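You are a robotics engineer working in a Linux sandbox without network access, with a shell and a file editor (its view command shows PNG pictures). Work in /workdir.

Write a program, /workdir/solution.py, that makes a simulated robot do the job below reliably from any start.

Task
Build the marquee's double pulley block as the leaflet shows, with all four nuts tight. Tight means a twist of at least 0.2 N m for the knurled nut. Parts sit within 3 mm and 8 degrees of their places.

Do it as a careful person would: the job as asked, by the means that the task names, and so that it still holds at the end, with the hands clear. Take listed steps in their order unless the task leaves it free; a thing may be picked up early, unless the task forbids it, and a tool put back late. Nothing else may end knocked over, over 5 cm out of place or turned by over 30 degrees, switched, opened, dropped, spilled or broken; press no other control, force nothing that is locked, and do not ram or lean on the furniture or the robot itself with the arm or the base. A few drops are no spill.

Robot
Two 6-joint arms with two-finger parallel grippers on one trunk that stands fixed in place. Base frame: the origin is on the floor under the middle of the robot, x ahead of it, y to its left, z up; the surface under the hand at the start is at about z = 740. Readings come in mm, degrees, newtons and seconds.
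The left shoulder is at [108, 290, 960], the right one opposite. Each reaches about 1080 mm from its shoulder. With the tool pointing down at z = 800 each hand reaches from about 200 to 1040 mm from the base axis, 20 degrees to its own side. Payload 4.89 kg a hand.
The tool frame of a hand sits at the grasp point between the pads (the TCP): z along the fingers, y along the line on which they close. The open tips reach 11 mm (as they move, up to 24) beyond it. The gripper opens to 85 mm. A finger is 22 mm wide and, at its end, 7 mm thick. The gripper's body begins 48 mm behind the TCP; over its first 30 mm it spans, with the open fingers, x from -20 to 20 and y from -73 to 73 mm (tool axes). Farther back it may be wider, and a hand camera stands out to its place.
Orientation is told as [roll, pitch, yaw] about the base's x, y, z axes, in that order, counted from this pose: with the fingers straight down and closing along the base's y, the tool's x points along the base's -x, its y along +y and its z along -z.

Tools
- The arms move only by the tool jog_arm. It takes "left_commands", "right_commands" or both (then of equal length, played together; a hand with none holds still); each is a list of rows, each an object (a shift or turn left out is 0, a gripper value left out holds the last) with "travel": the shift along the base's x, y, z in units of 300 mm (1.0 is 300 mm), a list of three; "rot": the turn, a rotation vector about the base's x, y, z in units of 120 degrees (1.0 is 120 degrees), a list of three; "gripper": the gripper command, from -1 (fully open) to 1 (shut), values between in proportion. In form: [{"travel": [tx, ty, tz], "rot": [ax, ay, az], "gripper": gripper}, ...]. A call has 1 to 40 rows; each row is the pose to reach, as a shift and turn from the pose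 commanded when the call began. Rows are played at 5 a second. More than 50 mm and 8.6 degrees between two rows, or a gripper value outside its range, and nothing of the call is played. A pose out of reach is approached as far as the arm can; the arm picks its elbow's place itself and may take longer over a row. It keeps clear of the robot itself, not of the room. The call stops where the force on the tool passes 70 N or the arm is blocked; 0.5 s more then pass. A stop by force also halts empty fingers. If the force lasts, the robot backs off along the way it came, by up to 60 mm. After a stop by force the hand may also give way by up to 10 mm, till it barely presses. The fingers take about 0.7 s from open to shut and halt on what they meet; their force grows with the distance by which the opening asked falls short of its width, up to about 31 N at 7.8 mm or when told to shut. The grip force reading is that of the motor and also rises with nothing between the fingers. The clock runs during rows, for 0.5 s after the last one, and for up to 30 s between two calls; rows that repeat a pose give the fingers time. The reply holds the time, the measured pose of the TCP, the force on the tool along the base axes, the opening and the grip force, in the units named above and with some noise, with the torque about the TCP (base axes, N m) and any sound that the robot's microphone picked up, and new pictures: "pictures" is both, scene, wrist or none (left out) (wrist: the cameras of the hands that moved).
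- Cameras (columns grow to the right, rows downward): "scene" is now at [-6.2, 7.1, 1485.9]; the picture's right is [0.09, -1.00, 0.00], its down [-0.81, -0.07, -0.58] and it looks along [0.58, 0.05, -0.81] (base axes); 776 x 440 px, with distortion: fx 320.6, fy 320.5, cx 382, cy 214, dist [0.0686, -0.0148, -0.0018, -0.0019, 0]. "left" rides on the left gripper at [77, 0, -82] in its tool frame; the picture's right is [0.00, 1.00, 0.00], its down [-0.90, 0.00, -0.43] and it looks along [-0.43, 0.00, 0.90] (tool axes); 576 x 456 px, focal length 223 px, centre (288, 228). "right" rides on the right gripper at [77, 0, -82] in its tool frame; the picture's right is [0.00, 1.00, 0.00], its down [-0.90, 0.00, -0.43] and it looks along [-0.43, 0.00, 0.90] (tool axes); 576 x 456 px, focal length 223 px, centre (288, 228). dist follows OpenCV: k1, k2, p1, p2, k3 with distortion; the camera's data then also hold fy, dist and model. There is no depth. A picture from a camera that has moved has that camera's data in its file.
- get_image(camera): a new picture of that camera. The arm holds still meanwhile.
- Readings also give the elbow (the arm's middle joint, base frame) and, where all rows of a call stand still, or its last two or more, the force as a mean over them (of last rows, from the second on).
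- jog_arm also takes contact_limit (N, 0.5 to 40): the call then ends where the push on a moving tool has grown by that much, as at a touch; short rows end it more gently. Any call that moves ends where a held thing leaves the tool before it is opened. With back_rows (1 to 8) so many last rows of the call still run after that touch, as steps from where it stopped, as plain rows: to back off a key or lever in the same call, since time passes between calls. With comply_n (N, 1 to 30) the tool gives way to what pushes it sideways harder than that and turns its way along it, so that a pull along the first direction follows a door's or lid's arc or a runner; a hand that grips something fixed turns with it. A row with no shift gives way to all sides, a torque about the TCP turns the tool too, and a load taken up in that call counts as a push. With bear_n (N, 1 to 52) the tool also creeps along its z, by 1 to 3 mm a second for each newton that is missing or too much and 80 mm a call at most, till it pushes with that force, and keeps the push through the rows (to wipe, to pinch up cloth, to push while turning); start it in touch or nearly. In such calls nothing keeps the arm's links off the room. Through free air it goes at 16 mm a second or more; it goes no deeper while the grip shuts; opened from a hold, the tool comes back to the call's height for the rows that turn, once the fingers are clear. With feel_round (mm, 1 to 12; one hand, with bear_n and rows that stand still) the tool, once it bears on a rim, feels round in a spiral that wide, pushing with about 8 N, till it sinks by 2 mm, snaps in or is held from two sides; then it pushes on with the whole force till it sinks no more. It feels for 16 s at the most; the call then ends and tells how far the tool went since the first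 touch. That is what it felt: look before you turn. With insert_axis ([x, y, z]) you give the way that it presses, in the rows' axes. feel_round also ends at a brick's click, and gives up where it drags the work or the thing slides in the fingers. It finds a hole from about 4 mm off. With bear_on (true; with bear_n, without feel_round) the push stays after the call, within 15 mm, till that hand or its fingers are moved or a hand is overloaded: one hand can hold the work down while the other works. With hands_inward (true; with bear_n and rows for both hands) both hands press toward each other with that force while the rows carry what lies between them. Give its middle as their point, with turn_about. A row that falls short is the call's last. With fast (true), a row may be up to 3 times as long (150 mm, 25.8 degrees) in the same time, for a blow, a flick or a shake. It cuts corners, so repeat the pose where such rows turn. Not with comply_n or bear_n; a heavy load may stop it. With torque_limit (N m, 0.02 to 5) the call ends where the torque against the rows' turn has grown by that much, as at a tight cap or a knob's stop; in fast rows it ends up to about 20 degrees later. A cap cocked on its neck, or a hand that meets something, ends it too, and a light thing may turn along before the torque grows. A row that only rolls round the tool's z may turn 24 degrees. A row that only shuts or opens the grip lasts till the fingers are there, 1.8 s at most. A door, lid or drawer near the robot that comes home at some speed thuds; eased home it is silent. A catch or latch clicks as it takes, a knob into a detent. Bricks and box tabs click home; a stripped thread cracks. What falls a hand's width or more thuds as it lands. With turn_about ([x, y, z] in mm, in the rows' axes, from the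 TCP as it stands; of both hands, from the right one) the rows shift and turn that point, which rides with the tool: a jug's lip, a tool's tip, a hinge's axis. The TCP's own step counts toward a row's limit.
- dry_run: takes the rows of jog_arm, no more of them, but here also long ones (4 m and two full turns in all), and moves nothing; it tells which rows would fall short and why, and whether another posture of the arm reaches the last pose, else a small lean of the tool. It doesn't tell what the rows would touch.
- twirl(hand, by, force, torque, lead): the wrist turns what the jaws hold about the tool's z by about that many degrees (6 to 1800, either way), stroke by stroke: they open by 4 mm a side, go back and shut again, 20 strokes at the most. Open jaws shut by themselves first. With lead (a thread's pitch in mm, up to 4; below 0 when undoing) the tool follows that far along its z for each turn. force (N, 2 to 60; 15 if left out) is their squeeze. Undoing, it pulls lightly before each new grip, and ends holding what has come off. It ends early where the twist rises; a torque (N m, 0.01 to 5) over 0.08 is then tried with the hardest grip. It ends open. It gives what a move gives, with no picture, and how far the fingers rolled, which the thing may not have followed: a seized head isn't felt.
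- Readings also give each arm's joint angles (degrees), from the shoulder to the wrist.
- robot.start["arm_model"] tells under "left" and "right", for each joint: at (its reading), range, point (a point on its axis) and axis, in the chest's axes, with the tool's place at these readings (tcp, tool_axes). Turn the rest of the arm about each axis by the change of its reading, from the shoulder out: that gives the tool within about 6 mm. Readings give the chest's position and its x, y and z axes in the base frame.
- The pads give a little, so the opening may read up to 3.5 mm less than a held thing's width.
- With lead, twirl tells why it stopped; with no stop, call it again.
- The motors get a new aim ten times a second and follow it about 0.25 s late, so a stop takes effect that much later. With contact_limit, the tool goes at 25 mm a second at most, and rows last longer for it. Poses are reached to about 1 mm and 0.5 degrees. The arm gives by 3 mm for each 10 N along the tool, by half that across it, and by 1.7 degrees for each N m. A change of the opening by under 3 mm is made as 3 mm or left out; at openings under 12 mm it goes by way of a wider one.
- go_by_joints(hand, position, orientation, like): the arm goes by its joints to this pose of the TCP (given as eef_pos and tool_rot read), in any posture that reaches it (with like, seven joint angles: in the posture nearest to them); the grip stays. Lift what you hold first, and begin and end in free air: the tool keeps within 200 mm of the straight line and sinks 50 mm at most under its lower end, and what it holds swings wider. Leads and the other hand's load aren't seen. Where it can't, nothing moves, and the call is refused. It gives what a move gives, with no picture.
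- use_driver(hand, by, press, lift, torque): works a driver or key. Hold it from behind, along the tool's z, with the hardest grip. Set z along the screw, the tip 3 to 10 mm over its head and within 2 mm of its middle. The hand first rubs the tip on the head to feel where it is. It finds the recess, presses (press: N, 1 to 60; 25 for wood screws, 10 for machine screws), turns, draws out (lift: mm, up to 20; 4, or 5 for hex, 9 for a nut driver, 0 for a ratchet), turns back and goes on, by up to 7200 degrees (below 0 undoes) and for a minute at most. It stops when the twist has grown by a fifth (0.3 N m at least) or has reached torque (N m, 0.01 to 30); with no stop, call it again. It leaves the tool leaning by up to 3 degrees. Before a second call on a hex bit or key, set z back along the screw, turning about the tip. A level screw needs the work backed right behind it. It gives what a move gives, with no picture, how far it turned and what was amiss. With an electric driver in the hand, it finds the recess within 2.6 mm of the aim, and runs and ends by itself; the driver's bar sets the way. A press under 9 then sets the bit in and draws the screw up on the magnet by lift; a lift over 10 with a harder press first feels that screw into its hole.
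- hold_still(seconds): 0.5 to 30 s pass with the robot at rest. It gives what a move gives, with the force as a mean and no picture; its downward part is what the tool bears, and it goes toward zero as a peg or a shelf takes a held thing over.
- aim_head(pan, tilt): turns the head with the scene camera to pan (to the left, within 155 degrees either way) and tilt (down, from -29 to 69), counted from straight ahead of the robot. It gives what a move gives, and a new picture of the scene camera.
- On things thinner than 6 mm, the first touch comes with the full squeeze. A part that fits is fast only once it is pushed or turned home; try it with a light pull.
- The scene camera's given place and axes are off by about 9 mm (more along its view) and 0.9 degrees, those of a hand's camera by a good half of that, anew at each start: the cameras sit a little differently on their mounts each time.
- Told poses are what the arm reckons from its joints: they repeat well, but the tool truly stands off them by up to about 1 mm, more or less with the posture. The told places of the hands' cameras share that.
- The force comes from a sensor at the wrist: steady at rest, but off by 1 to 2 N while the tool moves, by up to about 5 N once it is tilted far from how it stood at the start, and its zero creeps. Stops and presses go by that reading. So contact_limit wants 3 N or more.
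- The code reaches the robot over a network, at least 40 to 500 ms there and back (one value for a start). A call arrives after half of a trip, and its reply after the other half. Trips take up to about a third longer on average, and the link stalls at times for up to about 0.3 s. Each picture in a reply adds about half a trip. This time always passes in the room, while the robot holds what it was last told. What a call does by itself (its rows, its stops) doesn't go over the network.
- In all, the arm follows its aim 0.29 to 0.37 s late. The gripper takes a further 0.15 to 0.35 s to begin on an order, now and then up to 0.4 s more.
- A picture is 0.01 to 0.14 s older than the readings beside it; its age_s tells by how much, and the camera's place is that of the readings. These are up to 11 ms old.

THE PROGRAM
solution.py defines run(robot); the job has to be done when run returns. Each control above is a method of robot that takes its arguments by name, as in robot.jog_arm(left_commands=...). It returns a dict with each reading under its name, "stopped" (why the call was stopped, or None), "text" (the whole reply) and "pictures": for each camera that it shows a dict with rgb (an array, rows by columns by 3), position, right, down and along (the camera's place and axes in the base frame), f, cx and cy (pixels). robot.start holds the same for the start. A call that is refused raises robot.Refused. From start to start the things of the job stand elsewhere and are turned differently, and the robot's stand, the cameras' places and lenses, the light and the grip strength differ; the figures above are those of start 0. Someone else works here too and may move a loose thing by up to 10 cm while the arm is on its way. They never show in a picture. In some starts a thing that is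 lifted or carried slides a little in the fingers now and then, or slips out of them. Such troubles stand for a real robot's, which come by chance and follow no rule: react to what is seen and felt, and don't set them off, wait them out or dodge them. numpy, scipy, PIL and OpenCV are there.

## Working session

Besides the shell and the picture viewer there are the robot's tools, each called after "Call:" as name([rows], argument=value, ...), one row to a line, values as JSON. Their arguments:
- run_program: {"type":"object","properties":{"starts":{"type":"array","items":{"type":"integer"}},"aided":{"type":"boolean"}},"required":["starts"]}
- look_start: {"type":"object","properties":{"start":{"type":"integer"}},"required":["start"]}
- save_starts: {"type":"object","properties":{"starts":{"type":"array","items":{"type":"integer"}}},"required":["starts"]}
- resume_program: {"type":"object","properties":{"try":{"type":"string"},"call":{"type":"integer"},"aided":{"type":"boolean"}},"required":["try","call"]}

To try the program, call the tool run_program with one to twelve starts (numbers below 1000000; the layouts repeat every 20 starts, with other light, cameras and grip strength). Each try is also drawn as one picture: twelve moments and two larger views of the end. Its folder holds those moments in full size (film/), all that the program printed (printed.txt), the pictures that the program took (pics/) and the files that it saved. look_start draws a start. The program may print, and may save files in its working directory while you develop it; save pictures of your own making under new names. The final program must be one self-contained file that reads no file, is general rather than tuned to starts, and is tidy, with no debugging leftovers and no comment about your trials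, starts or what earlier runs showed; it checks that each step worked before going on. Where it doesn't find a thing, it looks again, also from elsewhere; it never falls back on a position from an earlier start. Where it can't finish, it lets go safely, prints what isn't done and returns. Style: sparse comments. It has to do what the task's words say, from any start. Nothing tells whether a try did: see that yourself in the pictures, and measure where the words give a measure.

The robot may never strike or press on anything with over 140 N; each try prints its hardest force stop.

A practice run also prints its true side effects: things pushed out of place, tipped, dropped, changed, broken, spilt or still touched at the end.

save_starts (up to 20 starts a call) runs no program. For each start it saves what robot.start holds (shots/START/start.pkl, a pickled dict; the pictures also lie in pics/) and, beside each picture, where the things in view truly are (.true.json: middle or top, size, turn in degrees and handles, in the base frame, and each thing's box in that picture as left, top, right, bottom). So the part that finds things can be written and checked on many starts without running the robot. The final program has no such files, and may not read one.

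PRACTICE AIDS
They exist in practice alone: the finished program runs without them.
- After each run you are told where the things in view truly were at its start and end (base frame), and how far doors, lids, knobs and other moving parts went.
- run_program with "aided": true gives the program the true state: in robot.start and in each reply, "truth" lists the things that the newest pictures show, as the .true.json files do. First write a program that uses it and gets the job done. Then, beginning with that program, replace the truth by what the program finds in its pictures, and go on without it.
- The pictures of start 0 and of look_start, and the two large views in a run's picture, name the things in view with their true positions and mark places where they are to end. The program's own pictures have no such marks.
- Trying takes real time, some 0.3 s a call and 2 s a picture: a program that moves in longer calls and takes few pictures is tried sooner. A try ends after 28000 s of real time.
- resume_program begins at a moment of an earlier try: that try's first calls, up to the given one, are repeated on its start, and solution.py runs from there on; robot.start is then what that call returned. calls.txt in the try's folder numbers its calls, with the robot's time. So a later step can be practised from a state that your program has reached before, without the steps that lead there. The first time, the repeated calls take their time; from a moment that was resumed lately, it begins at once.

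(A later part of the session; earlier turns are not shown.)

```bash
cd /workdir && cat cfg.json && ls && wc -l src/*.py && cat src/e_arm.py
```

```text
{"hook":"hook_crowd.py"}
__pycache__
cal004.pkl
cfg.json
dev.py
dm.py
dm2.py
ed.py
exp.py
exp2.py
exp_bare.py
exp_protocol.py
exp_reach.py
exp_reach2.py
final_v1.py
final_v2.py
final_v3.py
fv.py
geo.py
hook_crowd.py
hook_flip.py
lg
log.txt
mk.py
mont.py
off.py
pics
rec.py
runs
shots
solution.py
src
src_bak1
src_bak2
src_bak3
src_bak4
src_bak5
src_bak6
src_bak7
st.py
start0
sv.py
t1.py
t10.py
t11.py
t12.py
t2.py
t3.py
t4.py
t5.py
t6.py
t7.py
t8.py
t9.py
ta.py
tb.py
tf.py
tf2.py
tf3.py
tg.py
tl.py
tl2.py
tl3.py
tn.py
tp.py
tr.py
tz.py
  276 src/a_shapes.py
  192 src/b_view.py
  206 src/c_find.py
  157 src/d_bench.py
  154 src/e_arm.py
  727 src/f_build.py
 1712 total
# ---------------------------------------------------------------- arms

class Trouble(Exception):
    """A step didn't work out, and may be tried again."""


class Impasse(Exception):
    """The job can't go on."""


class Arm:
    def __init__(self, robot, name, bench):
        self.robot, self.name, self.bench = robot, name, bench
        self.side = 1 if name == "left" else -1
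        self.shoulder = np.array([60.0, 420.0 * self.side])
        self.home = frame((400, 520 * self.side, 1020)) @ DOWN
        self.mount, self.table = np.eye(4), TABLE_Z
        self.held, self.held_width, self.bearing = None, 0.0, False
        self.barred = []
        self.note(robot.start)
        self.aim = self.pose

    def note(self, reply):
        roll, pitch, yaw = reply[self.name + "_tool_rot"]
        self.pose = frame(reply[self.name + "_eef_pos"], yaw, pitch, roll) @ DOWN
        self.force = np.array(reply.get(self.name + "_mean force", reply[self.name + "_contact_force"]), float)
        self.moment = np.array(reply[self.name + "_moment"], float)
        self.width = reply[self.name + "_grip_width"]
        self.squeezing = reply[self.name + "_gripper_force"] > 2
        self.stopped = reply["stopped"]
        self.fell_short = "out of reach" in reply.get("text", "") or "was blocked" in (self.stopped or "")

    def has_lost(self):
        return self.held is not None and abs(self.width - self.held_width) > 5

    def stretch(self, point):
        return np.linalg.norm(point[..., :2] - self.shoulder, axis=-1)

    def reaches(self, point, spare=0.0):
        return 275 + spare < self.stretch(point) < 880 - spare

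    def can_take(self, tool):
        """Whether the arm reaches a pose, with its wrist in range and clear of the table and the robot."""
        wrist, tcp = carry(tool, WRIST_AT), tool[:3, 3]
        outward = tool[:2, 2] @ (wrist[:2] - self.shoulder) / self.stretch(wrist)
        rearmost = carry(tool, list(product((-20, 20), (-73, 73), (-48,))))[:, 0].min()
        to_other_arm = min(np.linalg.norm(point[:2] - (130, -350 * self.side)) for point in (wrist, tcp))
        return (self.reaches(wrist) and self.stretch(tcp) < 940 and abs(self.twist(tool)) < 160 and tilt_of(tool) < 58
                and wrist[2] - 100 * outward > TABLE_Z + 155 and rearmost > 170 and to_other_arm > 220
                and all(np.linalg.norm((wrist - point)[:2]) > 12 for point in self.barred))

    def within_reach(self, pose):
        out, pose = self.stretch(pose[:3, 3]), pose.copy()
        pose[:2, 3] = self.shoulder + (pose[:2, 3] - self.shoulder) * np.clip(out, 270, 875) / out
        return pose

    def retreat(self, poses):
        """The shift that keeps the hand and its load clear of the leaflet in all these poses."""
        leaflet, shift = self.bench.leaflet, np.eye(4)
        load = [carry(self.held.pose, self.held.kind.rims[:, :3])] if self.held else []
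        points = np.array([carry(pose, np.vstack([hand_points(85)] + load)) for pose in poses])
        while leaflet and leaflet.distance(carry(shift, points)).min() < 18:
            shift[:3, 3] -= 15 * leaflet.pose[:3, 0]
        return shift

    def vantage(self, pose):
        """A pose to look from, near the one wished for."""
        pose = self.within_reach(pose)
        return self.retreat([pose]) @ pose

    def easy_yaw(self, point):
        """The yaw at which the wrist stands in the middle of its range."""
        dx, dy = point[:2] - self.shoulder
        return np.degrees(np.arctan2(dy, dx) + self.side * np.arcsin(min(1.0, 133 / np.hypot(dx, dy))))

    def twist(self, pose):
        return wrap(yaw_of(pose) - self.easy_yaw(pose[:3, 3]))

    def twisted(self, point, twist):
        return frame(point, self.easy_yaw(point) + twist) @ DOWN

    def jog(self, steps, width=None, **options):
        """Plays rows of a shift and a turn from the aim, and keeps track of where that leaves the aim."""
        rows = [{"travel": (step[:3] / 300).tolist(), "rot": (step[3:] / 120).tolist()} for step in steps]
        if width is not None:
            rows[0]["gripper"] = float(np.clip(1 - width / 42.5, -1, 1))
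        self.note(self.robot.jog_arm(**{self.name + "_commands": rows}, **options))
        goal = nudge(np.r_[0, 0, 0, steps[-1][3:]]) @ self.aim
        goal[:3, 3] = self.aim[:3, 3] + steps[-1][:3]
        off = as_step(inverse(goal) @ self.pose)
        loaded = np.linalg.norm(self.force) > 3.5 and np.linalg.norm(off[:3]) < 15 and not self.stopped
        self.aim = goal if loaded else goal @ nudge(off * np.where(abs(off) > 1.3, 1.0, 0.25))
        if width is None and self.has_lost():
            raise Trouble(f"the {self.held.kind.name} left the fingers")

    def go(self, *poses, width=None, stride=45.0, rest=2, **options):
        """Moves in straight lines through the poses, then stands for rest rows."""
        path, last = [], self.aim
        for pose in poses:
            shift = pose[:3, 3] - last[:3, 3]
            turn = as_step(pose @ inverse(last))[3:]
            count = max(1, int(np.ceil(max(np.linalg.norm(shift) / stride, np.linalg.norm(turn) / 7.8))))
            for part in np.arange(1, count + 1) / count:
                between = nudge(np.r_[0, 0, 0, part * turn]) @ last
                between[:3, 3] = last[:3, 3] + part * shift
                path.append(between)
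            last = pose
        while path:
            piece, path = path[:22], path[22:]
            piece += [last] * (0 if path else rest)
            steps = [np.r_[(pose - self.aim)[:3, 3], as_step(pose @ inverse(self.aim))[3:]] for pose in piece]
            self.jog(steps, width, **options)
            if self.stopped:
                break
        if self.fell_short and np.linalg.norm((last - self.pose)[:3, 3]) > 2:
            self.barred.append(carry(last, WRIST_AT))

    def grip(self, width):
        self.jog([np.zeros(6)] * 3, width)

    def roll(self, angle, width, sink=0.0, step=24.0, **options):
        """Sets the grip, then turns clockwise about the vertical while sinking."""
        parts = np.linspace(0, 1, int(np.ceil(abs(angle) / step)) + 1)
        self.jog(np.outer([*parts, 1], (0, 0, -sink, 0, 0, -angle)), width, fast=step > 8, **options)

    def travel(self, goal, height, slack=12.0, **options):
        """Goes up to a height, across, with the wrist turning within its range, and to the goal."""
        start, end = self.aim[:3, 3], goal[:3, 3]
        yaws = [self.easy_yaw(pose[:3, 3]) + self.twist(pose) for pose in (self.aim, goal)]
        start, end = np.r_[start[:2], max(height, start[2])], np.r_[end[:2], max(height, end[2])]
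        count = int(max(abs(yaws[1] - yaws[0]) / 90, np.linalg.norm(end - start) / 180)) + 1
        across = [self.within_reach(frame(start + part * (end - start), np.interp(part, (0, 1), yaws)) @ DOWN)
                  for part in np.linspace(0, 1, 6 * count + 1)]
        across[0], across[-1] = raised(self.aim, start[2] - self.aim[2, 3]), raised(goal, end[2] - goal[2, 3])
        retreat = self.retreat(across)
        way = [across[0]] + [retreat @ pose for pose in across[::6]] + [across[-1]]
        way = [pose for pose, after in zip(way, way[1:] + [goal]) if differ(pose, after) and differ(pose, self.aim)]
        self.go(*way, goal, **options)
        if self.stopped or np.linalg.norm((goal - self.pose)[:3, 3]) > slack:
            raise Trouble(f"the {self.name} hand didn't arrive ({self.stopped or 'out of reach'})")

    def lower(self, goal, limit, stride=5.0):
        """Goes on to the goal unless the hand meets something. Gives the distance that is left."""
        left = np.inf
        while True:
            self.go(goal, stride=stride, contact_limit=limit)
            before, left = left, np.linalg.norm((goal - self.pose)[:3, 3])
            if not self.stopped or left < 1.2 or left > before - 0.7:
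                return left

    def look(self):
        return View(self, self.robot.get_image(camera=self.name)["pictures"][self.name])
```

```bash
cd /workdir && cat src/f_build.py | head -420
```

```text
# ---------------------------------------------------------------- the job

SLEEVE_TOP, NUT_SEAT = 48.2, 61.4
# part, bolt, height of its foot over that of the block
STEPS = [(SLEEVE, 1, 12.0), (SLEEVE, 2, 12.0),
         (LARGE, 1, 12.0), (SMALL, 2, 12.0), (SPACER, 0, 12.0), (SPACER, 3, 12.0), (PLATE, 1, 28.7),
         (LARGE, 1, 32.7), (SMALL, 2, 32.7), (SPACER, 0, 32.7), (SPACER, 3, 32.7), (CHEEK, 1, 49.4),
         (NUT, 1, NUT_SEAT), (NUT, 2, NUT_SEAT), (NUT, 0, NUT_SEAT), (NUT, 3, NUT_SEAT)]
END_BOLTS = [(BOLTS[0], 0, 0), (BOLTS[-1], 0, 0)]
PITCH = 1.25
SNUG, TIGHT, AMPLE, FIRM = 0.12, 0.2, 0.28, 0.36
NUT_OPEN, HOLD_OPEN = 35.0, 56.0
CRUISE = TABLE_Z + 130
BACK = frame((0, 0, -24))
PECKS = [(0, 0), (-1, 0), (1, 0), (0, 1), (0, -1),
         (-1.3, 1.3), (1.3, -1.3), (1.3, 1.3), (-1.3, -1.3), (-2.2, 0), (2.2, 0)]


def grip_width(kind, x=0.0):
    """The opening with the 22 mm wide pads centred at x."""
    return 2 * kind.half_width(np.clip(0.0, x - 11, x + 11))


def opening(kind, grip):
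    return kind.height if abs(grip[2, 1]) > 0.9 else grip_width(kind, grip[0, 3])


def pinch(tips, yaw, lean, width):
    """The tool pose that brings the finger tips down to a point."""
    dip = 11 * np.sin(np.radians(lean))
    return frame(tips, yaw) @ frame((-dip, 0, dip), pitch=lean) @ DOWN @ frame((0, 0, -tip_reach(width)))


def swings(kind, grip):
    """Whether a part is too heavy to be lifted so far from its middle."""
    return kind is PLATE and carry(grip, (0, 0, 20))[0] > 17


def grips_on(thing, leans=(0,)):
    """Pairs of a tool pose in the part's frame and what speaks against it."""
    kind = thing.kind
    if not kind.round:
        tips = max(1.2 - max(0.0, thing.pose[2, 3] - TABLE_Z), kind.height - 10)
        places = {0: 0, -8: 0.3, 8: 0.6, 25: 6, 40: 6} if kind is PLATE else {8: 0, 0: 0.3, -8: 0.6, 25: 0.9, 40: 1.2}
        return [(pinch((x, 0, tips), yaw, lean, grip_width(kind, x)), cost + lean / 2)
                for lean in leans for x, cost in places.items() for yaw in (0, 180)]
    r, h = kind.radius, kind.height
    if thing.pose[2, 2] > 0.82:
        return [(pinch((0, 0, max(2.5, h - 16)), yaw, lean, 2 * r), lean / 2)
                for lean in leans for yaw in range(0, 360, 10)]
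    # A slanted grip can tip a ring by a quarter turn; the others only carry it to where there is room for that.
    across, endwise = (DOWN @ frame((0, 0, -tip_reach(width))) for width in (2 * r, h))
    slanted = frame((min(r - 7.6, 5), 0, max(10.6, h - 20)), 180, 55) @ across
    if thing.pose[2, 2] < -0.82:
        return [(kind.turned_over @ frame(yaw=yaw) @ slanted, 0) for yaw in range(0, 360, 10)] + [
            (kind.turned_over @ grip, cost + 7) for grip, cost in grips_on(Thing(kind, np.eye(4)), leans)]
    others = [frame((min(r - 1.5, 8), 0, h / 2), 180, 90) @ across]
    others += [frame((min(r - 1.5, 8), y, h / 2), 180, 90) @ frame(yaw=90) @ endwise for y in (0, 6, -6)]
    return [(slanted, 0), (kind.turned_over @ slanted, 7 if kind.collar else 0)] + [
        (end @ grip, 7 + abs(grip[1, 3]) / 6) for grip in others for end in (np.eye(4), kind.turned_over)]


class Builder:
    def __init__(self, robot):
        self.robot, self.bench = robot, Bench()
        self.arms = [Arm(robot, name, self.bench) for name in ("left", "right")]
        self.lost, self.misses, self.tried_on, self.twists = {}, [], None, {}

    def steps_left(self):
        return STEPS[len(self.bench.block.parts) if self.bench.block else 0:]

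    def park(self, arm):
        if np.linalg.norm((arm.pose - arm.home)[:3, 3]) > 15:
            arm.travel(arm.home, CRUISE + 20)

    def move(self, arm, goal, **options):
        for other in self.arms:
            if other is not arm and not other.bearing:
                self.park(other)
        arm.travel(goal, CRUISE, **options)

    def look_from(self, arm, at, yaw=0.0, pitch=0.0):
        self.move(arm, arm.vantage(frame(at, yaw, pitch) @ DOWN), slack=np.inf, width=None if arm.held else 85)
        return arm.look()

    def arm_for(self, point):
        return min(self.arms, key=lambda a: abs(a.stretch(point) - 520) - 150 * (apart(a.pose, a.home) > 15)
                   - 500 * a.reaches(point))

    # -------- looking round

    def survey(self, arm):
        bench, side = self.bench, arm.side
        views = [self.look_from(arm, (x, y * side, TABLE_Z + 190), pitch=pitch)
                 for x, y, pitch in ((380, 360, 12), (620, 330, -20), (620, 60, -20), (380, 80, 12))]
        for view in views:
            bench.floor.add(view)
        bench.leaflet = bench.floor.leaflet()
        sightings = [(view, thing) for view in views for thing in spot_all(view)]
        if not sightings:
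            raise Trouble("no parts are to be seen")
        x, y = np.median([thing.pose[:2, 3] for _, thing in sightings], 0)
        at = np.array([np.clip(x, 420, 560), side * np.clip(side * y, 0, 300), TABLE_Z + 160])
        for turn in (-100, 0, 100):
            views.append(self.look_from(arm, at, arm.easy_yaw(at) + turn))
            sightings += [(views[-1], thing) for thing in spot_all(views[-1])]
        things = calibrate(arm, views, sightings)
        log("CAL", arm.name, as_step(arm.mount), arm.table, len(things))  # DEV
        return views, things

    def take_stock(self):
        bench = self.bench
        surveys = [self.survey(arm) for arm in self.arms[::-1]]
        views = [view for own, _ in surveys for view in own]
        bench.floor = Floor()
        for view in views:
            bench.floor.add(view)
        bench.leaflet = bench.floor.leaflet()
        things = [thing for _, own in surveys for thing in own]
        for thing in sorted(things, key=lambda t: (t.kind is not BASE, t.kind.round, -t.score)):
            bench.enter(thing)
        for view in views:
            bench.update(view)
        if not self.search(BASE, 1, np.array([600, 0])):
            raise Trouble("the bolted cheek isn't to be seen")

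    def examine(self, kind, points, feet):
        """Looks from three sides for a fallen part near some points, at these heights over the table."""
        bench, at = self.bench, np.r_[np.mean(points, 0)[:2], CRUISE + 10]
        arm = self.arm_for(at)
        views = [self.look_from(arm, at, arm.easy_yaw(at) + turn) for turn in (-70, 0, 70)]
        if kind.round:
            found = hunt(views, kind, points, feet, bench.solids())
        else:
            found = hunt_flat(views, kind, at, feet)
        log("EXAMINE", kind.name, at, *((found.middle, found.pose[:3, 2], found.score) if found else ()))  # DEV
        if found and found.score > 0.6:
            if kind.round and found.pose[2, 2] > 0.9999:
                found = on_its_head(found, views) or Thing(kind, found.pose)
            bench.loose.append(found)

    def search(self, kind, count, near):
        """Looks over the table and on what lies there, outward from a point, till so many parts of a kind are known."""
        bench, examined = self.bench, []

        def done():
            return len(bench.all_of(kind)) >= count

        def scan(spot):
            at = np.r_[spot, TABLE_Z + 150]
            view = self.look_from(self.arm_for(at), at)
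            for point in bench.strangers(view) * (kind is not BASE):
                if not done() and len(examined) < 10 and all(np.linalg.norm(point - p) > 30 for p in examined):
                    examined.append(point)
                    self.examine(kind, [point], (0, 14))
            bench.update(view)

        spots = [np.array(spot, float) for spot in product((400, 600, 780), range(-480, 601, 180))]
        tops = [top for top in bench.tops() if kind is not BASE]
        looks = [(np.linalg.norm(spot - near[:2]), scan, (spot,)) for spot in [near[:2] + (30, 0)] + spots]
        looks += [(np.linalg.norm(points[:, :2] - near[:2], axis=1).min() + 200, self.examine, (kind, points, feet))
                  for points, feet in tops]
        for _, look, arguments in sorted(looks, key=lambda each: each[0]):
            if not done():
                look(*arguments)
        return done()

    # -------- planning

    def rate(self, arm, tool, width, solids):
        """How good a pose of the hand is: its clearance in mm, up to 8, less a little for strain."""
        if not arm.can_take(tool):
            return -np.inf
        strain = abs(arm.twist(tool)) / 100 + max(0.0, abs(arm.stretch(tool[:3, 3]) - 560) - 230) / 30
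        sunk = max(0.0, arm.table - carry(tool, hand_points(width))[:, 2].min())
        way = [tool, tool @ BACK] if tilt_of(tool) > 20 else [tool]
        return min(clearance(pose, width, solids, 8.0) for pose in way) - strain - 5 * sunk

    def missed_yaws(self, thing):
        return np.array([yaw for middle, yaw in self.misses if np.linalg.norm(middle - thing.middle) < 20])

    def plan(self, thing, goal, arms):
        """The best (rating, arm, grip) to take a thing and bring it to the goal, if there is one."""
        kind, plans = thing.kind, []
        grips, solids = grips_on(thing, (0, 15, 30) if goal is None else (0,)), self.bench.solids(but=thing)
        missed = np.array([sum(abs(wrap(yaw_of(thing.pose @ g) - self.missed_yaws(thing))) < 35) for g, _ in grips])
        for arm in arms:
            taking, laying = (
                np.array([self.rate(arm, pose @ grip, opening(kind, grip) + 10, solids) - cost for grip, cost in grips])
                for pose in (thing.pose, thing.pose if goal is None else goal))
            laying = laying.max() if kind.round else laying
            both = np.minimum(taking, laying) + 0.2 * (taking + laying) - 5 * missed
            plans.append((both.max(), arm, grips[both.argmax()][0]))
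        return max(plans, key=lambda p: p[0])

    def uncover(self, kind):
        """Seeks what has been lost and, if none is known, a part of this kind, also under other things."""
        bench, middle = self.bench, self.bench.block.middle
        for lost, near in list(self.lost.items()):
            self.search(lost, sum(step[0] is lost for step in self.steps_left()), near)
            del self.lost[lost]
        for cheek in bench.all_of(CHEEK):
            if not bench.all_of(kind) and tilt_of(cheek.pose) > 3:
                self.shift(cheek, lambda pose: cheek.at(pose).distance(cheek.middle) > 90)
                self.search(kind, 1, cheek.middle)
        if not self.search(kind, 1, middle):
            self.shift_block(yaw_of(bench.block.pose), lambda pose: abs(carry(inverse(pose), middle)[1]) > 80)
            if not self.search(kind, 1, middle):
                raise Impasse(f"no {kind.name} is to be found")

    def in_the_way(self, thing, grip):
        """What has to be moved before a thing can be taken so, or None."""
        block, middle = self.bench.block, thing.middle
        movable = [other for other in self.bench.loose if other is not thing]
        if BASE.outside(carry(inverse(block.pose), middle)) > 0 and middle[2] < TABLE_Z + 30:
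            if len(self.missed_yaws(thing)) > 1 and block.distance(middle) < thing.kind.radius + 18:
                return block
            movable.append(block)
        width = opening(thing.kind, grip) + 6
        return next((other for other in movable if clearance(thing.pose @ grip, width, [other], 1.0) < -1.5), None)

    def choose(self, kind, goal):
        """The arm and the part to use. Stands up what has fallen, clears the way or hands a part over where needed."""
        bench = self.bench
        for tries in range(8):
            self.uncover(kind)
            fallen = [thing for thing in bench.loose if isinstance(thing, Ring)]
            plans = [(*self.plan(thing, None if fallen else goal, self.arms), thing)
                     for thing in fallen or bench.all_of(kind)]
            rating, arm, grip, thing = max(plans, key=lambda p: p[0] + (apart(p[1].pose, p[1].home) > 15))
            log("plans", [(round(float(p[0]), 1), p[1].name, p[3].pose[:3, 3]) for p in plans])  # DEV
            hindrance = self.in_the_way(thing, grip) if rating > -np.inf and tries < 3 else None
            if hindrance is bench.block:
                self.shift_block(yaw_of(bench.block.pose), lambda pose: apart(pose, bench.block.pose) > 15)
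                self.lose(thing)
            elif hindrance or fallen:
                self.shift(hindrance or thing)
            elif rating == -np.inf or swings(kind, grip):
                self.shift(thing, lambda pose: self.plan(thing.at(pose), goal, self.arms)[0] > 0)
            else:
                return arm, thing
        raise Trouble(f"no hand can bring a {kind.name} to its place")

    # -------- taking

    def lose(self, thing):
        self.lost[thing.kind] = thing.middle
        self.bench.forget(thing)

    def miss(self, thing, tool, reason):
        """Notes that a part couldn't be taken from this side, and gives the trouble to raise."""
        self.misses.append((thing.middle, yaw_of(tool)))
        self.lose(thing)
        return Trouble(reason)

    def find_again(self, view, thing):
        kind, others = thing.kind, [s for s in self.bench.solids(but=thing) if s.distance(thing.pose[:3, 3]) < 90]
        if isinstance(thing, Ring):
            fit = refine(thing, [view], (0.2, 0.2, 0.2, 0.1, 0.1, 0.01), others, NARROW)
            fit.pose, fit.score = thing.pose, fit.score + 0.15
        elif kind.round:
            foot = view.arm.table if thing.pose[2, 3] < TABLE_Z + 4 else thing.pose[2, 3]
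            rough = match(view, kind, thing.pose[:2, 3], 8, foot, most=1)
            fit = refine((rough or [thing])[0], [view], STANDING, others, NARROW)
        else:
            fit = refine(thing, [view], LOOSE, ranges=WIDE)
        log("found", kind.name, as_step(fit.pose), fit.score, fit.share)  # DEV
        if fit.score < 0.6 or fit.share < 0.4 or is_gone(view, fit):
            raise self.miss(thing, view.tool, f"the {kind.name} is no longer where it was seen")
        thing.pose = fit.pose

    def take(self, arm, thing, goal=None):
        kind, bench, fallen = thing.kind, self.bench, isinstance(thing, Ring)
        grasp = thing.pose @ self.plan(thing, goal, [arm])[2]
        over = frame((*(thing.middle if fallen else grasp[:3, 3])[:2], max(CRUISE, grasp[2, 3] + 35)), yaw_of(grasp))
        wide = 85 if fallen else min(85, grip_width(kind) + 30)
        self.move(arm, arm.vantage(over @ DOWN), slack=60, width=wide)
        view = arm.look()
        bench.update(view)
        self.find_again(view, thing)
        rating, _, grip = self.plan(thing, goal, [arm])
        if rating == -np.inf:
            raise Trouble(f"the {arm.name} hand doesn't reach the {kind.name}")
        width = opening(kind, grip)
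        self.move(arm, thing.pose @ grip @ BACK, width=width + (10 if rating > 0 else 6))
        if not fallen:
            self.find_again(arm.look(), thing)
        grasp = thing.pose @ grip
        if apart(grasp @ BACK, arm.aim) > 1:
            arm.go(grasp @ BACK)
        if arm.lower(grasp, 6) > 2:
            raise self.miss(thing, grasp, f"the fingers met something beside the {kind.name}")
        arm.grip(0)
        if abs(arm.width - width + 0.3) > 2 + fallen:
            raise self.miss(thing, grasp, f"the fingers closed to {arm.width:.1f} mm on what should be a {kind.name}")
        bench.forget(thing)
        held = arm.held = thing.at(inverse(arm.pose) @ thing.pose)
        arm.held_width = arm.width
        if not kind.round:
            self.measure_held(arm, [arm.look()])
            return
        held.pose[1, 3] -= held.middle[1]
        if held.pose[2, 2] > 0 and not kind.collar:
            held.pose = held.pose @ kind.turned_over
        held.pose = held.pose @ frame(yaw=np.degrees(np.arctan2(held.pose[2, 1], held.pose[2, 0])))

    def measure_held(self, arm, views):
        held = arm.held
        fits = [refit_held(held.at(view.tool @ held.pose), view) for view in views]
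        step = as_step(inverse(views[-1].tool @ held.pose) @ fits[-1].pose)
        log("held", as_step(DOWN @ held.pose), "+", step, "q", *[f.score for f in fits], fits[0].share)  # DEV
        if min(fit.score for fit in fits) < 0.45 or held.kind.round and np.linalg.norm(step[:3]) > 1.8:
            raise Trouble(f"the {held.kind.name} doesn't sit in the fingers as it should")
        held.pose = held.pose @ nudge(step * (0.5 if held.kind.round else 1.0))

    def let_go(self, arm):
        if arm.squeezing or arm.held:
            arm.grip(arm.width + 9)
        arm.held, arm.bearing = None, False
        if arm.aim[2, 3] < CRUISE - 1:
            arm.go(raised(arm.aim, CRUISE - arm.aim[2, 3]), stride=30)

    def place_for(self, arm, suits):
        """The held part at the nearest free place of the table that suits, or None."""
        bench, held, solids = self.bench, arm.held, self.bench.solids()
        kind, now, lean = held.kind, arm.pose @ held.pose, tilt_of(held.pose)
        yaws = yaw_of(now) + np.array([0, 30, -30, 60, -60, 90, -90] + [120, -120, 150, -150, 180] * bool(lean > 20))
        for margin in (40, 24, 12)[int(lean < 20):]:
            for place in bench.floor.free_places(kind, solids, now[:3, 3], yaws, margin):
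                laid = Thing(kind, place)
                if kind.round and (lean > 70 or held.pose[2, 2] > 0):
                    tilt = 90 if lean > 40 else 180
                    laid = Ring.around(kind, place[:3, 3] + (0, 0, rest_height(kind, tilt)), yaw_of(place), tilt)
                tool = raised(laid.pose @ inverse(held.pose), 10 * (kind is PLATE))
                if (arm.reaches(place[:3, 3], 20) and self.rate(arm, tool, round(arm.width) + 10, solids) > 3
                        and (self.plan(laid, None, self.arms)[0] > 6 if isinstance(laid, Ring) else suits(place))):
                    return laid
        return None

    def slide_clear(self, arm):
        laid = self.place_for(arm, lambda pose: abs(wrap(yaw_of(pose) - yaw_of(arm.pose @ arm.held.pose))) < 1)
        if laid:
            arm.go(raised(arm.aim, 2))
            arm.lower(frame((*(laid.pose - arm.aim @ arm.held.pose)[:2, 3], 0)) @ arm.aim, 10)
        laid = arm.held.at(arm.pose @ arm.held.pose)
        self.give_up(arm)
        return laid

    def set_down(self, arm, suits=lambda pose: True):
        bench, held, height = self.bench, arm.held, BOLT_TOP + 25
        if swings(held.kind, inverse(held.pose)):
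            return self.slide_clear(arm)
        if arm.lower(raised(arm.aim, max(1.0, arm.table + height - (arm.aim @ held.pose)[2, 3])), 12) > 3:
            self.give_up(arm)
            raise Trouble(f"the {held.kind.name} doesn't come up")
        for _ in range(4):
            laid = self.place_for(arm, suits) or self.place_for(arm, lambda pose: True)
            if laid is None:
                break
            tool = laid.pose @ inverse(held.pose)
            self.move(arm, raised(tool, height), stride=30)
            bench.update(arm.look())
            if min(s.distance(carry(laid.pose, held.kind.rims[:, :3] * (1, 1, 0.2))).min() for s in bench.solids()) > 8:
                arm.go(raised(tool, 30), stride=20)
                arm.lower(raised(tool, -4), 5, stride=3)
                bench.loose.append(laid)
                self.let_go(arm)
                return laid
        self.give_up(arm)
        raise Trouble(f"there is no free place for the {held.kind.name}")

    def give_up(self, arm):
        """Lowers the held part till it rests on something, and lets go of it."""
        self.lost[arm.held.kind] = arm.pose[:3, 3]
        if not arm.has_lost():
            arm.lower(raised(arm.aim, arm.table - (arm.aim @ arm.held.pose)[2, 3]), 5)
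        self.let_go(arm)

    def shift(self, thing, suits=lambda pose: True):
        rating, arm, _ = self.plan(thing, None, self.arms)
        if rating == -np.inf:
            raise Impasse(f"no hand reaches the {thing.kind.name}")
        self.take(arm, thing)
        self.set_down(arm, suits)

    def workable(self, pose):
        """Whether the block at this pose is within reach and well clear of the leaflet."""
        ends, leaflet = carry(pose, END_BOLTS), self.bench.leaflet
        return (all(any(arm.reaches(end, 30) for arm in self.arms) for end in ends)
                and (not leaflet or leaflet.distance(ends).min() > 80))

    def shift_block(self, yaw, suits):
        """Carries the block to the nearest free place that suits, if there is one; by a bolt while it has no nut."""
        bench, block = self.bench, self.bench.block
        others = bench.solids(but=block)
        places = bench.floor.free_places(PLATE, others, block.pose[:3, 3], [yaw], 25)
        goal = next((pose for pose in places if self.workable(pose) and suits(pose)), None)
        log("SHIFT BLOCK", block.pose[:2, 3], goal is not None and goal[:2, 3])  # DEV
        if goal is None:
            return False
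        grips, width = [pinch((0, 0, NUT_SEAT + 2), turn, 0, 2 * BOLT_R) for turn in (90, 270)], 30
        if any(part.kind is NUT for part in block.parts):
            grips, width = [raised(grip, 42) for grip, _ in grips_on(block)[:2]], 78
        _, arm, grip = max(((sum(self.rate(arm, pose @ grip, width, others) for pose in (block.pose, goal)), arm, grip)
                            for arm in self.arms for grip in grips), key=lambda way: way[0])
        self.move(arm, raised(block.pose @ grip, 60), width=78)
        self.find_block(arm, [arm.look()])
        arm.go(raised(block.pose @ grip, 30), width=width)
        if arm.lower(block.pose @ grip, 6) > 2:
            raise Trouble("the fingers met something beside the block")
        arm.grip(0)
        arm.go(raised(arm.aim, 22), raised(goal @ grip, 22), stride=12)
        block.pose = arm.pose @ inverse(grip)
        if not arm.stopped:
            arm.lower(raised(arm.aim, arm.table - block.pose[2, 3] - 1), 6, stride=3)
        block.pose[2, 3] = arm.table
        arm.grip(width)
        self.let_go(arm)
        self.find_block(arm, [self.look_from(arm, arm.aim[:3, 3], yaw_of(arm.aim))])
        return True
```

```bash
cd /workdir && sed -n 420,730p src/f_build.py; cat hook_crowd.py; cat mk.py
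```

```text
        return True

    def free_hands(self):
        for arm in sorted(self.arms, key=lambda a: a.bearing):
            if arm.held:
                arm.grip(0)
                if arm.has_lost():
                    self.give_up(arm)
                else:
                    self.lose(self.set_down(arm))
            if arm.bearing:
                self.park(self.arms[arm is self.arms[0]])
            self.let_go(arm)

    def attempt(self, step, *arguments):
        for tries_left in range(13, -1, -1):
            try:
                self.free_hands()
                return step(*arguments)
            except (Trouble, self.robot.Refused, np.linalg.LinAlgError) as trouble:
                log("TROUBLE", trouble)  # DEV
                if not tries_left:
                    raise Impasse(trouble) from None
                print(f"Trying again: {trouble}.")

    # -------- fitting

    def find_block(self, arm, views, maybe=None):
        """Fits the block to the views. If it isn't there, seeks it from higher up, and the step must begin anew."""
        bench, before = self.bench, self.bench.block.pose
        if bench.locate_block(views, maybe):
            if apart(before, bench.block.pose) < 15 and abs(wrap(yaw_of(before) - yaw_of(bench.block.pose))) < 10:
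                return
        else:
            middle = carry(before, (27, 0, 200))
            for step in ((40, 0, 0), (0, 120, 0), (0, -120, 0), (-80, 0, 0)):
                if bench.locate_block([self.look_from(arm, middle + step)], maybe):
                    break
        raise Trouble("the block isn't where it was")

    def gap_under(self, view, part):
        """How far over its seat a part sits on its bolt, or None if it isn't there."""
        block, kind = self.bench.block, part.kind
        seat = block.pose @ part.pose
        model = Ring(kind, seat) if kind.round and kind is not NUT else part
        play = (0.01, 0.01, 3, 0.01, 0.01, 0.01) if kind.round else (0.1, 0.1, 3, 1, 2, 0.3)
        for gaps in (np.arange(0, 10, 3), np.arange(12, BOLT_TOP + 2 - part.pose[2, 3], 3)):
            fits = [refine(model.at(raised(seat, gap)), [view], play, [block]) for gap in gaps]
            fit = max(fits, key=lambda f: f.score)
            eased = refine(fit, [view], (0.3, 0.3, 0.3, 0.01, 0.01, 0.01), [block], NARROW)
            log("GAP", as_step(inverse(seat) @ fit.pose), fit.score, eased.score, fit.share)  # DEV
            if max(fit.score, eased.score) > (0.59 if kind is NUT else 0.66) and fit.share > 0.4:
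                return fit.pose[2, 3] - seat[2, 3]
        return None

    def thread_on(self, arm, part):
        """Brings the held part down over the bolts to its seat."""
        bench, kind = self.bench, part.kind
        seat, turn = part.pose[2, 3], np.eye(4)
        if kind.round:
            turns = [frame(yaw=yaw) for yaw in range(0, 360, 10)]
            tools = [bench.block.pose @ part.pose @ t @ inverse(arm.held.pose) for t in turns]
            middle = carry(bench.block.pose, (27, 0, 0))
            turn = turns[np.argmax([self.rate(arm, tool, arm.width + 10, bench.solids())
                                    - np.linalg.norm((carry(tool, CAMERA_AT) - middle)[:2]) / 50 for tool in tools])]

        def tool_at(height, shift=(0, 0)):
            pose = bench.block.pose @ raised(part.pose, height - seat) @ turn @ inverse(arm.held.pose)
            return pose @ frame((*shift, 0))

        self.tried_on = part
        self.move(arm, arm.vantage(tool_at(BOLT_TOP + 25, (0, 0 if kind.round else 70))), stride=30)
        views = []
        for side in (0,) if kind.round else (70, -70):
            arm.go(arm.vantage(tool_at(BOLT_TOP + (8 if kind.round else 12), (0, side))), stride=25)
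            views.append(arm.look())
        self.measure_held(arm, views)
        self.find_block(arm, views)
        arm.go(tool_at(BOLT_TOP + 8), tool_at(BOLT_TOP + 2.5), stride=20)
        shift = self.pass_rim(arm, tool_at, BOLT_TOP)
        if kind in (LARGE, SMALL, PLATE):
            if arm.lower(tool_at(SLEEVE_TOP + 2.5, shift), 7) > 2:
                raise Trouble(f"the {kind.name} stuck on the way down")
            shift = self.pass_rim(arm, tool_at, SLEEVE_TOP, shift)
        left = arm.lower(tool_at(BOLT_TOP - 8 if kind is NUT else seat, shift), 7)
        log("SEAT", kind.name, left)  # DEV
        if left > 3:
            raise Trouble(f"the {kind.name} stuck on the way down")

    def pass_rim(self, arm, tool_at, height, centre=(0, 0)):
        """Tries round a centre till the held part slips over a rim at this height. Gives the shift that did it."""
        free = arm.force[2]
        for i, shift in enumerate(np.add(PECKS, centre)):
            if i:
                arm.go(raised(arm.aim, 6), tool_at(height + 2.5, shift), stride=3)
            arm.go(tool_at(height - 3.5, shift), stride=1.5)
            log("PROBE", arm.held.kind.name, height, shift, arm.force[2] - free, as_step(inverse(arm.aim) @ arm.pose))  # DEV
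            if arm.force[2] - free < 3.5:
                return shift
        raise Trouble(f"the {arm.held.kind.name} didn't go on")

    def inspect(self, part):
        """Looks at a part's place on the block. Gives the arm that looked and the gap under the part."""
        at = np.r_[(self.bench.block.pose @ part.pose)[:2, 3], CRUISE]
        arm = max(self.arms, key=lambda a: (a.reaches(at), -np.linalg.norm(a.pose[:3, 3] - at)))
        for turn in (None, -50, 50):
            there = turn is None and np.linalg.norm(arm.pose[:3, 3] - at) < 45
            view = arm.look() if there else self.look_from(arm, at, arm.easy_yaw(at) + (turn or 0))
            self.find_block(arm, [view], part)
            gap = self.gap_under(view, part)
            if gap is not None:
                break
        return arm, gap

    def fit(self, part):
        bench, kind = self.bench, part.kind
        log("=====", kind.name, part.pose[:3, 3])  # DEV
        allowed = 5.0 if kind.round and kind is not NUT else 2.8
        arm, gap = self.inspect(part) if self.tried_on is part else (None, None)
        self.tried_on = None if gap is None else part
        if gap is None or gap > (9.5 if kind is NUT else allowed):
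            goal = bench.block.pose @ part.pose
            arm, thing = self.choose(kind, goal) if gap is None else (arm, part.at(raised(goal, gap)))
            self.take(arm, thing, goal)
            self.thread_on(arm, part)
        if kind is NUT:
            self.run_down(arm, part)
        self.let_go(arm)
        gap = self.inspect(part)[1]
        if gap is None or gap > allowed:
            raise Trouble(f"the {kind.name} isn't on its seat")
        bench.block.parts.append(part)

    # -------- nuts

    def nut_gap(self, arm, nut):
        view = arm.look()
        self.find_block(arm, [view])
        gap = self.gap_under(view, nut)
        if gap is None:
            raise Trouble("the nut isn't to be seen on its bolt")
        return gap

    def nut_grasp(self, nut, gap=0.0):
        return carry(self.bench.block.pose @ nut.pose, (0, 0, tip_reach(grip_width(NUT)) + 3 + max(gap, 0.0)))

    def stroke(self, arm, point, solids, longest):
        """The twist to begin at and the length of the longest stroke that keeps the hand clear."""
        twists = np.arange(-150, 151, 10)
        room = [clearance(arm.twisted(point, twist), NUT_OPEN, solids, 40.0) for twist in twists]
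        for count in range(longest // 10, 3, -1):
            windows = [(min(room[i - count:i + 1]) - abs(twists[i] - 5 * count) / 50, twists[i])
                       for i in range(count, len(twists))]
            if max(windows)[0] > 8:
                log("stroke", max(windows), count)  # DEV
                return max(windows)[1], 10 * count
        raise Trouble("there is no room to turn the nut")

    def run_down(self, arm, nut):
        """Spins the nut down, with a light grip, to its seat."""
        arm.grip(NUT_OPEN)
        arm.held, seated = None, False
        for _ in range(4):
            gap = self.nut_gap(arm, nut)
            if gap < (2.0 if seated else 1.0):
                return
            first, length = self.stroke(arm, self.nut_grasp(nut), self.bench.solids(but=self.bench.block), 290)
            gap = min(gap + 0.3, 7.4)
            while gap > 0.1:
                arm.roll(arm.twist(arm.aim) - first, NUT_OPEN)
                start = arm.twisted(self.nut_grasp(nut, gap), first)
                if np.linalg.norm((start - arm.aim)[:3, 3]) > 0.7:
                    arm.lower(start, 6)
                sink = min(gap, length / 360 * PITCH)
                arm.roll(sink / PITCH * 360, grip_width(NUT) - 3, sink, torque_limit=SNUG)
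                seated = arm.stopped
                gap = 0.0 if seated else gap - sink
            arm.grip(NUT_OPEN)
        raise Trouble("the nut doesn't run down")

    def square_up(self):
        """Lays the block crosswise and in the open, unless it lies so, where a hand can work on either end."""
        block = self.bench.block

        def handy(pose):
            ends = sorted(carry(pose, END_BOLTS), key=lambda end: -end[1])
            middle = np.mean(ends, 0)
            return (abs(abs(yaw_of(pose)) - 90) < 25 and abs(middle[1]) < 160 and self.workable(pose)
                    and all(arm.reaches(point, 50) for arm, end in zip(self.arms, ends) for point in (end, middle)))

        def suits(pose):
            return all(handy(frame((15, y, 0)) @ pose) for y in (15, -15))

        if not handy(block.pose) and self.shift_block(np.copysign(90, yaw_of(block.pose)), suits):
            if not handy(block.pose):
                raise Trouble("the block didn't come to lie crosswise")

    def hold_pose(self, end, kind):
        """The pose, leaning outward, and the opening to hold an end bolt's nut or the cheek under it."""
        outward = np.sign(BOLTS[end])
        width, height = (grip_width(NUT), 73) if kind is NUT else (grip_width(CHEEK, BOLTS[end] - outward), 54)
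        tips = frame((BOLTS[end] - 4 * outward, 0, height), 90 - 90 * outward, 45)
        return self.bench.block.pose @ tips @ DOWN @ frame((0, 0, -tip_reach(width))), width

    def hold(self, arm, end, kind):
        """Takes hold of the block; of a nut too lightly to undo it."""
        pose, width = self.hold_pose(end, kind)
        if arm.bearing:
            arm.grip(HOLD_OPEN)
        arm.bearing = True
        if arm.lower(pose, 7) > 4:
            raise Trouble("the fingers met something beside the block")
        arm.grip(width - 4 if kind is NUT else 0)
        if abs(arm.width - width) > 3:
            raise Trouble("the holding hand didn't get hold of the block")

    def twist_hard(self, arm, first):
        """Turns a nut by small steps, till it is firm or the fingers have slipped on it. Gives the highest twist."""
        idle, readings = arm.moment[2], []
        arm.grip(0)
        while len(readings) < 14 and max(readings, default=idle) - idle < FIRM:
            arm.jog([np.array([0, 0, 0, 0, 0, -4.0])])
            readings.append(arm.moment[2])
        on_nut = abs(arm.width - grip_width(NUT)) < 2 and np.linalg.norm(arm.force[:2]) < 12
        arm.roll(arm.twist(arm.aim) - first, NUT_OPEN)
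        log("X TWISTS", np.array(readings), idle, arm.moment[2], on_nut)  # DEV
        if not on_nut:
            raise Trouble("the hand met something else while it turned a nut")
        return max(readings) - (idle + arm.moment[2]) / 2

    def tighten(self, arm, nut, holder, end):
        """Tightens a nut and gives the twist that it took."""
        solids = self.bench.solids(but=self.bench.block) + [Boxes(holder.pose, hand_boxes(HOLD_OPEN))]
        first, length = self.stroke(arm, self.nut_grasp(nut), solids, 240)
        self.move(arm, arm.twisted(self.nut_grasp(nut, 20), first), width=NUT_OPEN)
        self.nut_gap(arm, nut)
        if arm.lower(arm.twisted(self.nut_grasp(nut), first), 6) > 2:
            raise Trouble("the fingers met something beside the nut")
        for _ in range(600 // length):
            arm.roll(length, 0, step=12, torque_limit=SNUG)
            seated = arm.stopped
            arm.roll(arm.twist(arm.aim) - first, NUT_OPEN)
            if seated:
                break
        twist = self.twist_hard(arm, first)
        if twist < SNUG:
            raise Trouble("a nut doesn't come to its seat")
        if twist < AMPLE:
            # Weak fingers slip early. The nut turns on more easily while the cheek under it is held.
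            self.hold(holder, end, CHEEK)
            arm.roll(15, 0, step=5)
            arm.roll(arm.twist(arm.aim) - first, NUT_OPEN)
            self.hold(holder, end, NUT)
            twist = self.twist_hard(arm, first)
        self.let_go(arm)
        return twist

    def loose_nuts(self):
        return [bolt for bolt in range(len(BOLTS)) if self.twists.get(bolt, 0.0) < TIGHT]

    def tighten_pair(self, bolts, end):
        """Tightens the nuts on two bolts, while the other hand holds the far end."""
        bolts = [bolt for bolt in bolts if bolt in self.loose_nuts()]
        if not bolts:
            return
        log("===== tighten", end)  # DEV
        self.square_up()
        arm, holder = sorted(self.arms, key=lambda a: a.side * BOLTS[end] * self.bench.block.pose[1, 0])
        self.move(holder, raised(self.hold_pose(end, NUT)[0], 35), width=HOLD_OPEN)
        self.find_block(holder, [holder.look()])
        holder.go(raised(self.hold_pose(end, NUT)[0], 20))
        self.hold(holder, end, NUT)
        for bolt in bolts:
            self.twists[bolt] = self.tighten(arm, Thing(NUT, frame((BOLTS[bolt], 0, NUT_SEAT))), holder, end)

    def build(self):
        self.attempt(self.take_stock)
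        self.robot.stock()  # DEV
        for kind, bolt, seat in self.steps_left():
            self.attempt(self.fit, Thing(kind, frame((BOLTS[bolt], 0, seat))))
        if len(self.bench.block.parts) < 16: return  # DEV
        for bolts, end in [((1, 0), 3), ((2, 3), 0)] * 2:
            self.attempt(self.tighten_pair, bolts, end)
        self.robot.after(globals())  # DEV

    def withdraw(self):
        for arm in self.arms:
            self.attempt(self.park, arm)

    def report(self):
        for bolt, twist in sorted(self.twists.items()):
            print(f"The nut on bolt {bolt + 1} took a twist of {twist:.2f} N m.")
        for kind, bolt, _ in self.steps_left():
            print(f"Not done: {kind.name} on bolt {bolt + 1}.")
        for bolt in self.loose_nuts():
            print(f"Not done: tightening the nut on bolt {bolt + 1}.")


def run(robot):
    robot = Rec(robot)  # DEV
    builder = Builder(robot)
    robot.watch(builder, globals())  # DEV
    for task in (builder.build, builder.withdraw):
        try:
            task()
        except Impasse as reason:
            print(f"Stopped: {reason}.")
    builder.report()
import os
b=builder;bench=b.bench
def put(thing,pose):
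    _,arm,_=b.plan(thing,pose,b.arms);b.take(arm,thing,pose)
    tools=[pose@frame(yaw=y)@inverse(arm.held.pose) for y in (range(0,360,10) if thing.kind.round else [0])]
    tool=max(tools,key=lambda t:b.rate(arm,t,round(arm.width)+10,bench.solids()))
    b.move(arm,raised(tool,100));arm.go(raised(tool,40));arm.lower(raised(tool,-2),5);arm.grip(arm.width+4);arm.held=None;arm.squeezing=False;b.let_go(arm)
    new=Thing(thing.kind,pose);bench.loose.append(new);return new
def only_near(kind):
    at=bench.block.middle;far=lambda t:t.kind is kind and np.linalg.norm((t.middle-carry(P,(-85,0,0)))[:2])>60
    P=bench.block.pose.copy();al=bench.all_of
    bench.all_of=lambda k:[t for t in al(k) if not far(t)]
def fit(*idx):
    for i in idx:
        k,bolt,seat=ALL[i];b.attempt(b.fit,Thing(k,frame((BOLTS[bolt],0,seat))))
ALL=list(STEPS)
def steps(*idx):STEPS[:]=[ALL[i] for i in idx]
near=lambda k:min(bench.all_of(k),key=lambda t:apart(t.pose,bench.block.pose))
def build():
    b.attempt(b.take_stock);x,y=bench.block.middle[:2]
    case=min({(541,51):1,(605,48):2,(677,90):3,(498,-49):4}.items(),key=lambda c:np.hypot(c[0][0]-x,c[0][1]-y))[1];log('CASE',case)
    if case==1:
        steps(*range(7),9);fit(*range(6))
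        b.attempt(lambda:put(near(SPACER),bench.block.pose@frame((-76,-22,0))));fit(6);only_near(SPACER);fit(9)
    if case==2:
        steps(4,5,6,9,10,11,12,13);fit(4,5)
        b.attempt(lambda:put(near(NUT),bench.block.pose@frame((-89,0,0))));fit(6,9,10,11,12);only_near(NUT);fit(13)
    if case==3:
        steps(4,5,6);fit(4,5)
        b.attempt(lambda:(b.uncover(PLATE),b.shift(near(PLATE))));log('===== set down')
        b.attempt(lambda:(b.uncover(PLATE),b.lose(put(near(PLATE),bench.block.pose@frame((0,-73,0))))));fit(6)
    if case==4:
        steps(4,5,6);fit(4,5)
        b.attempt(lambda:(b.uncover(PLATE),b.lose(put(near(PLATE),bench.rack.pose@frame((-28,-40,0))))))
        a=b.arms[1];b.uncover(PLATE);p=near(PLATE)
        t=p.pose@pinch((135,0,-4),90,0,0);b.move(a,raised(t,30),width=0);a.lower(t,5);a.lower(p.pose@frame((-18,0,0))@inverse(p.pose)@t,10);b.let_go(a);b.lose(p)
        fit(6)
builder.build=build
builder.report=lambda:None
import glob,sys
s=''.join(open(f).read() for f in sorted(glob.glob('/workdir/src/*.py')))
if 'final' in sys.argv:s=''.join(l for l in s.splitlines(True) if '# DEV' not in l)
else:s=s.replace('\nTABLE_Z =',"\nimport sys; sys.path.insert(0, '/workdir')\nfrom rec import Rec, log\n\nTABLE_Z =",1)
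open('/workdir/solution.py','w').write(s);compile(s,'s','exec')
```

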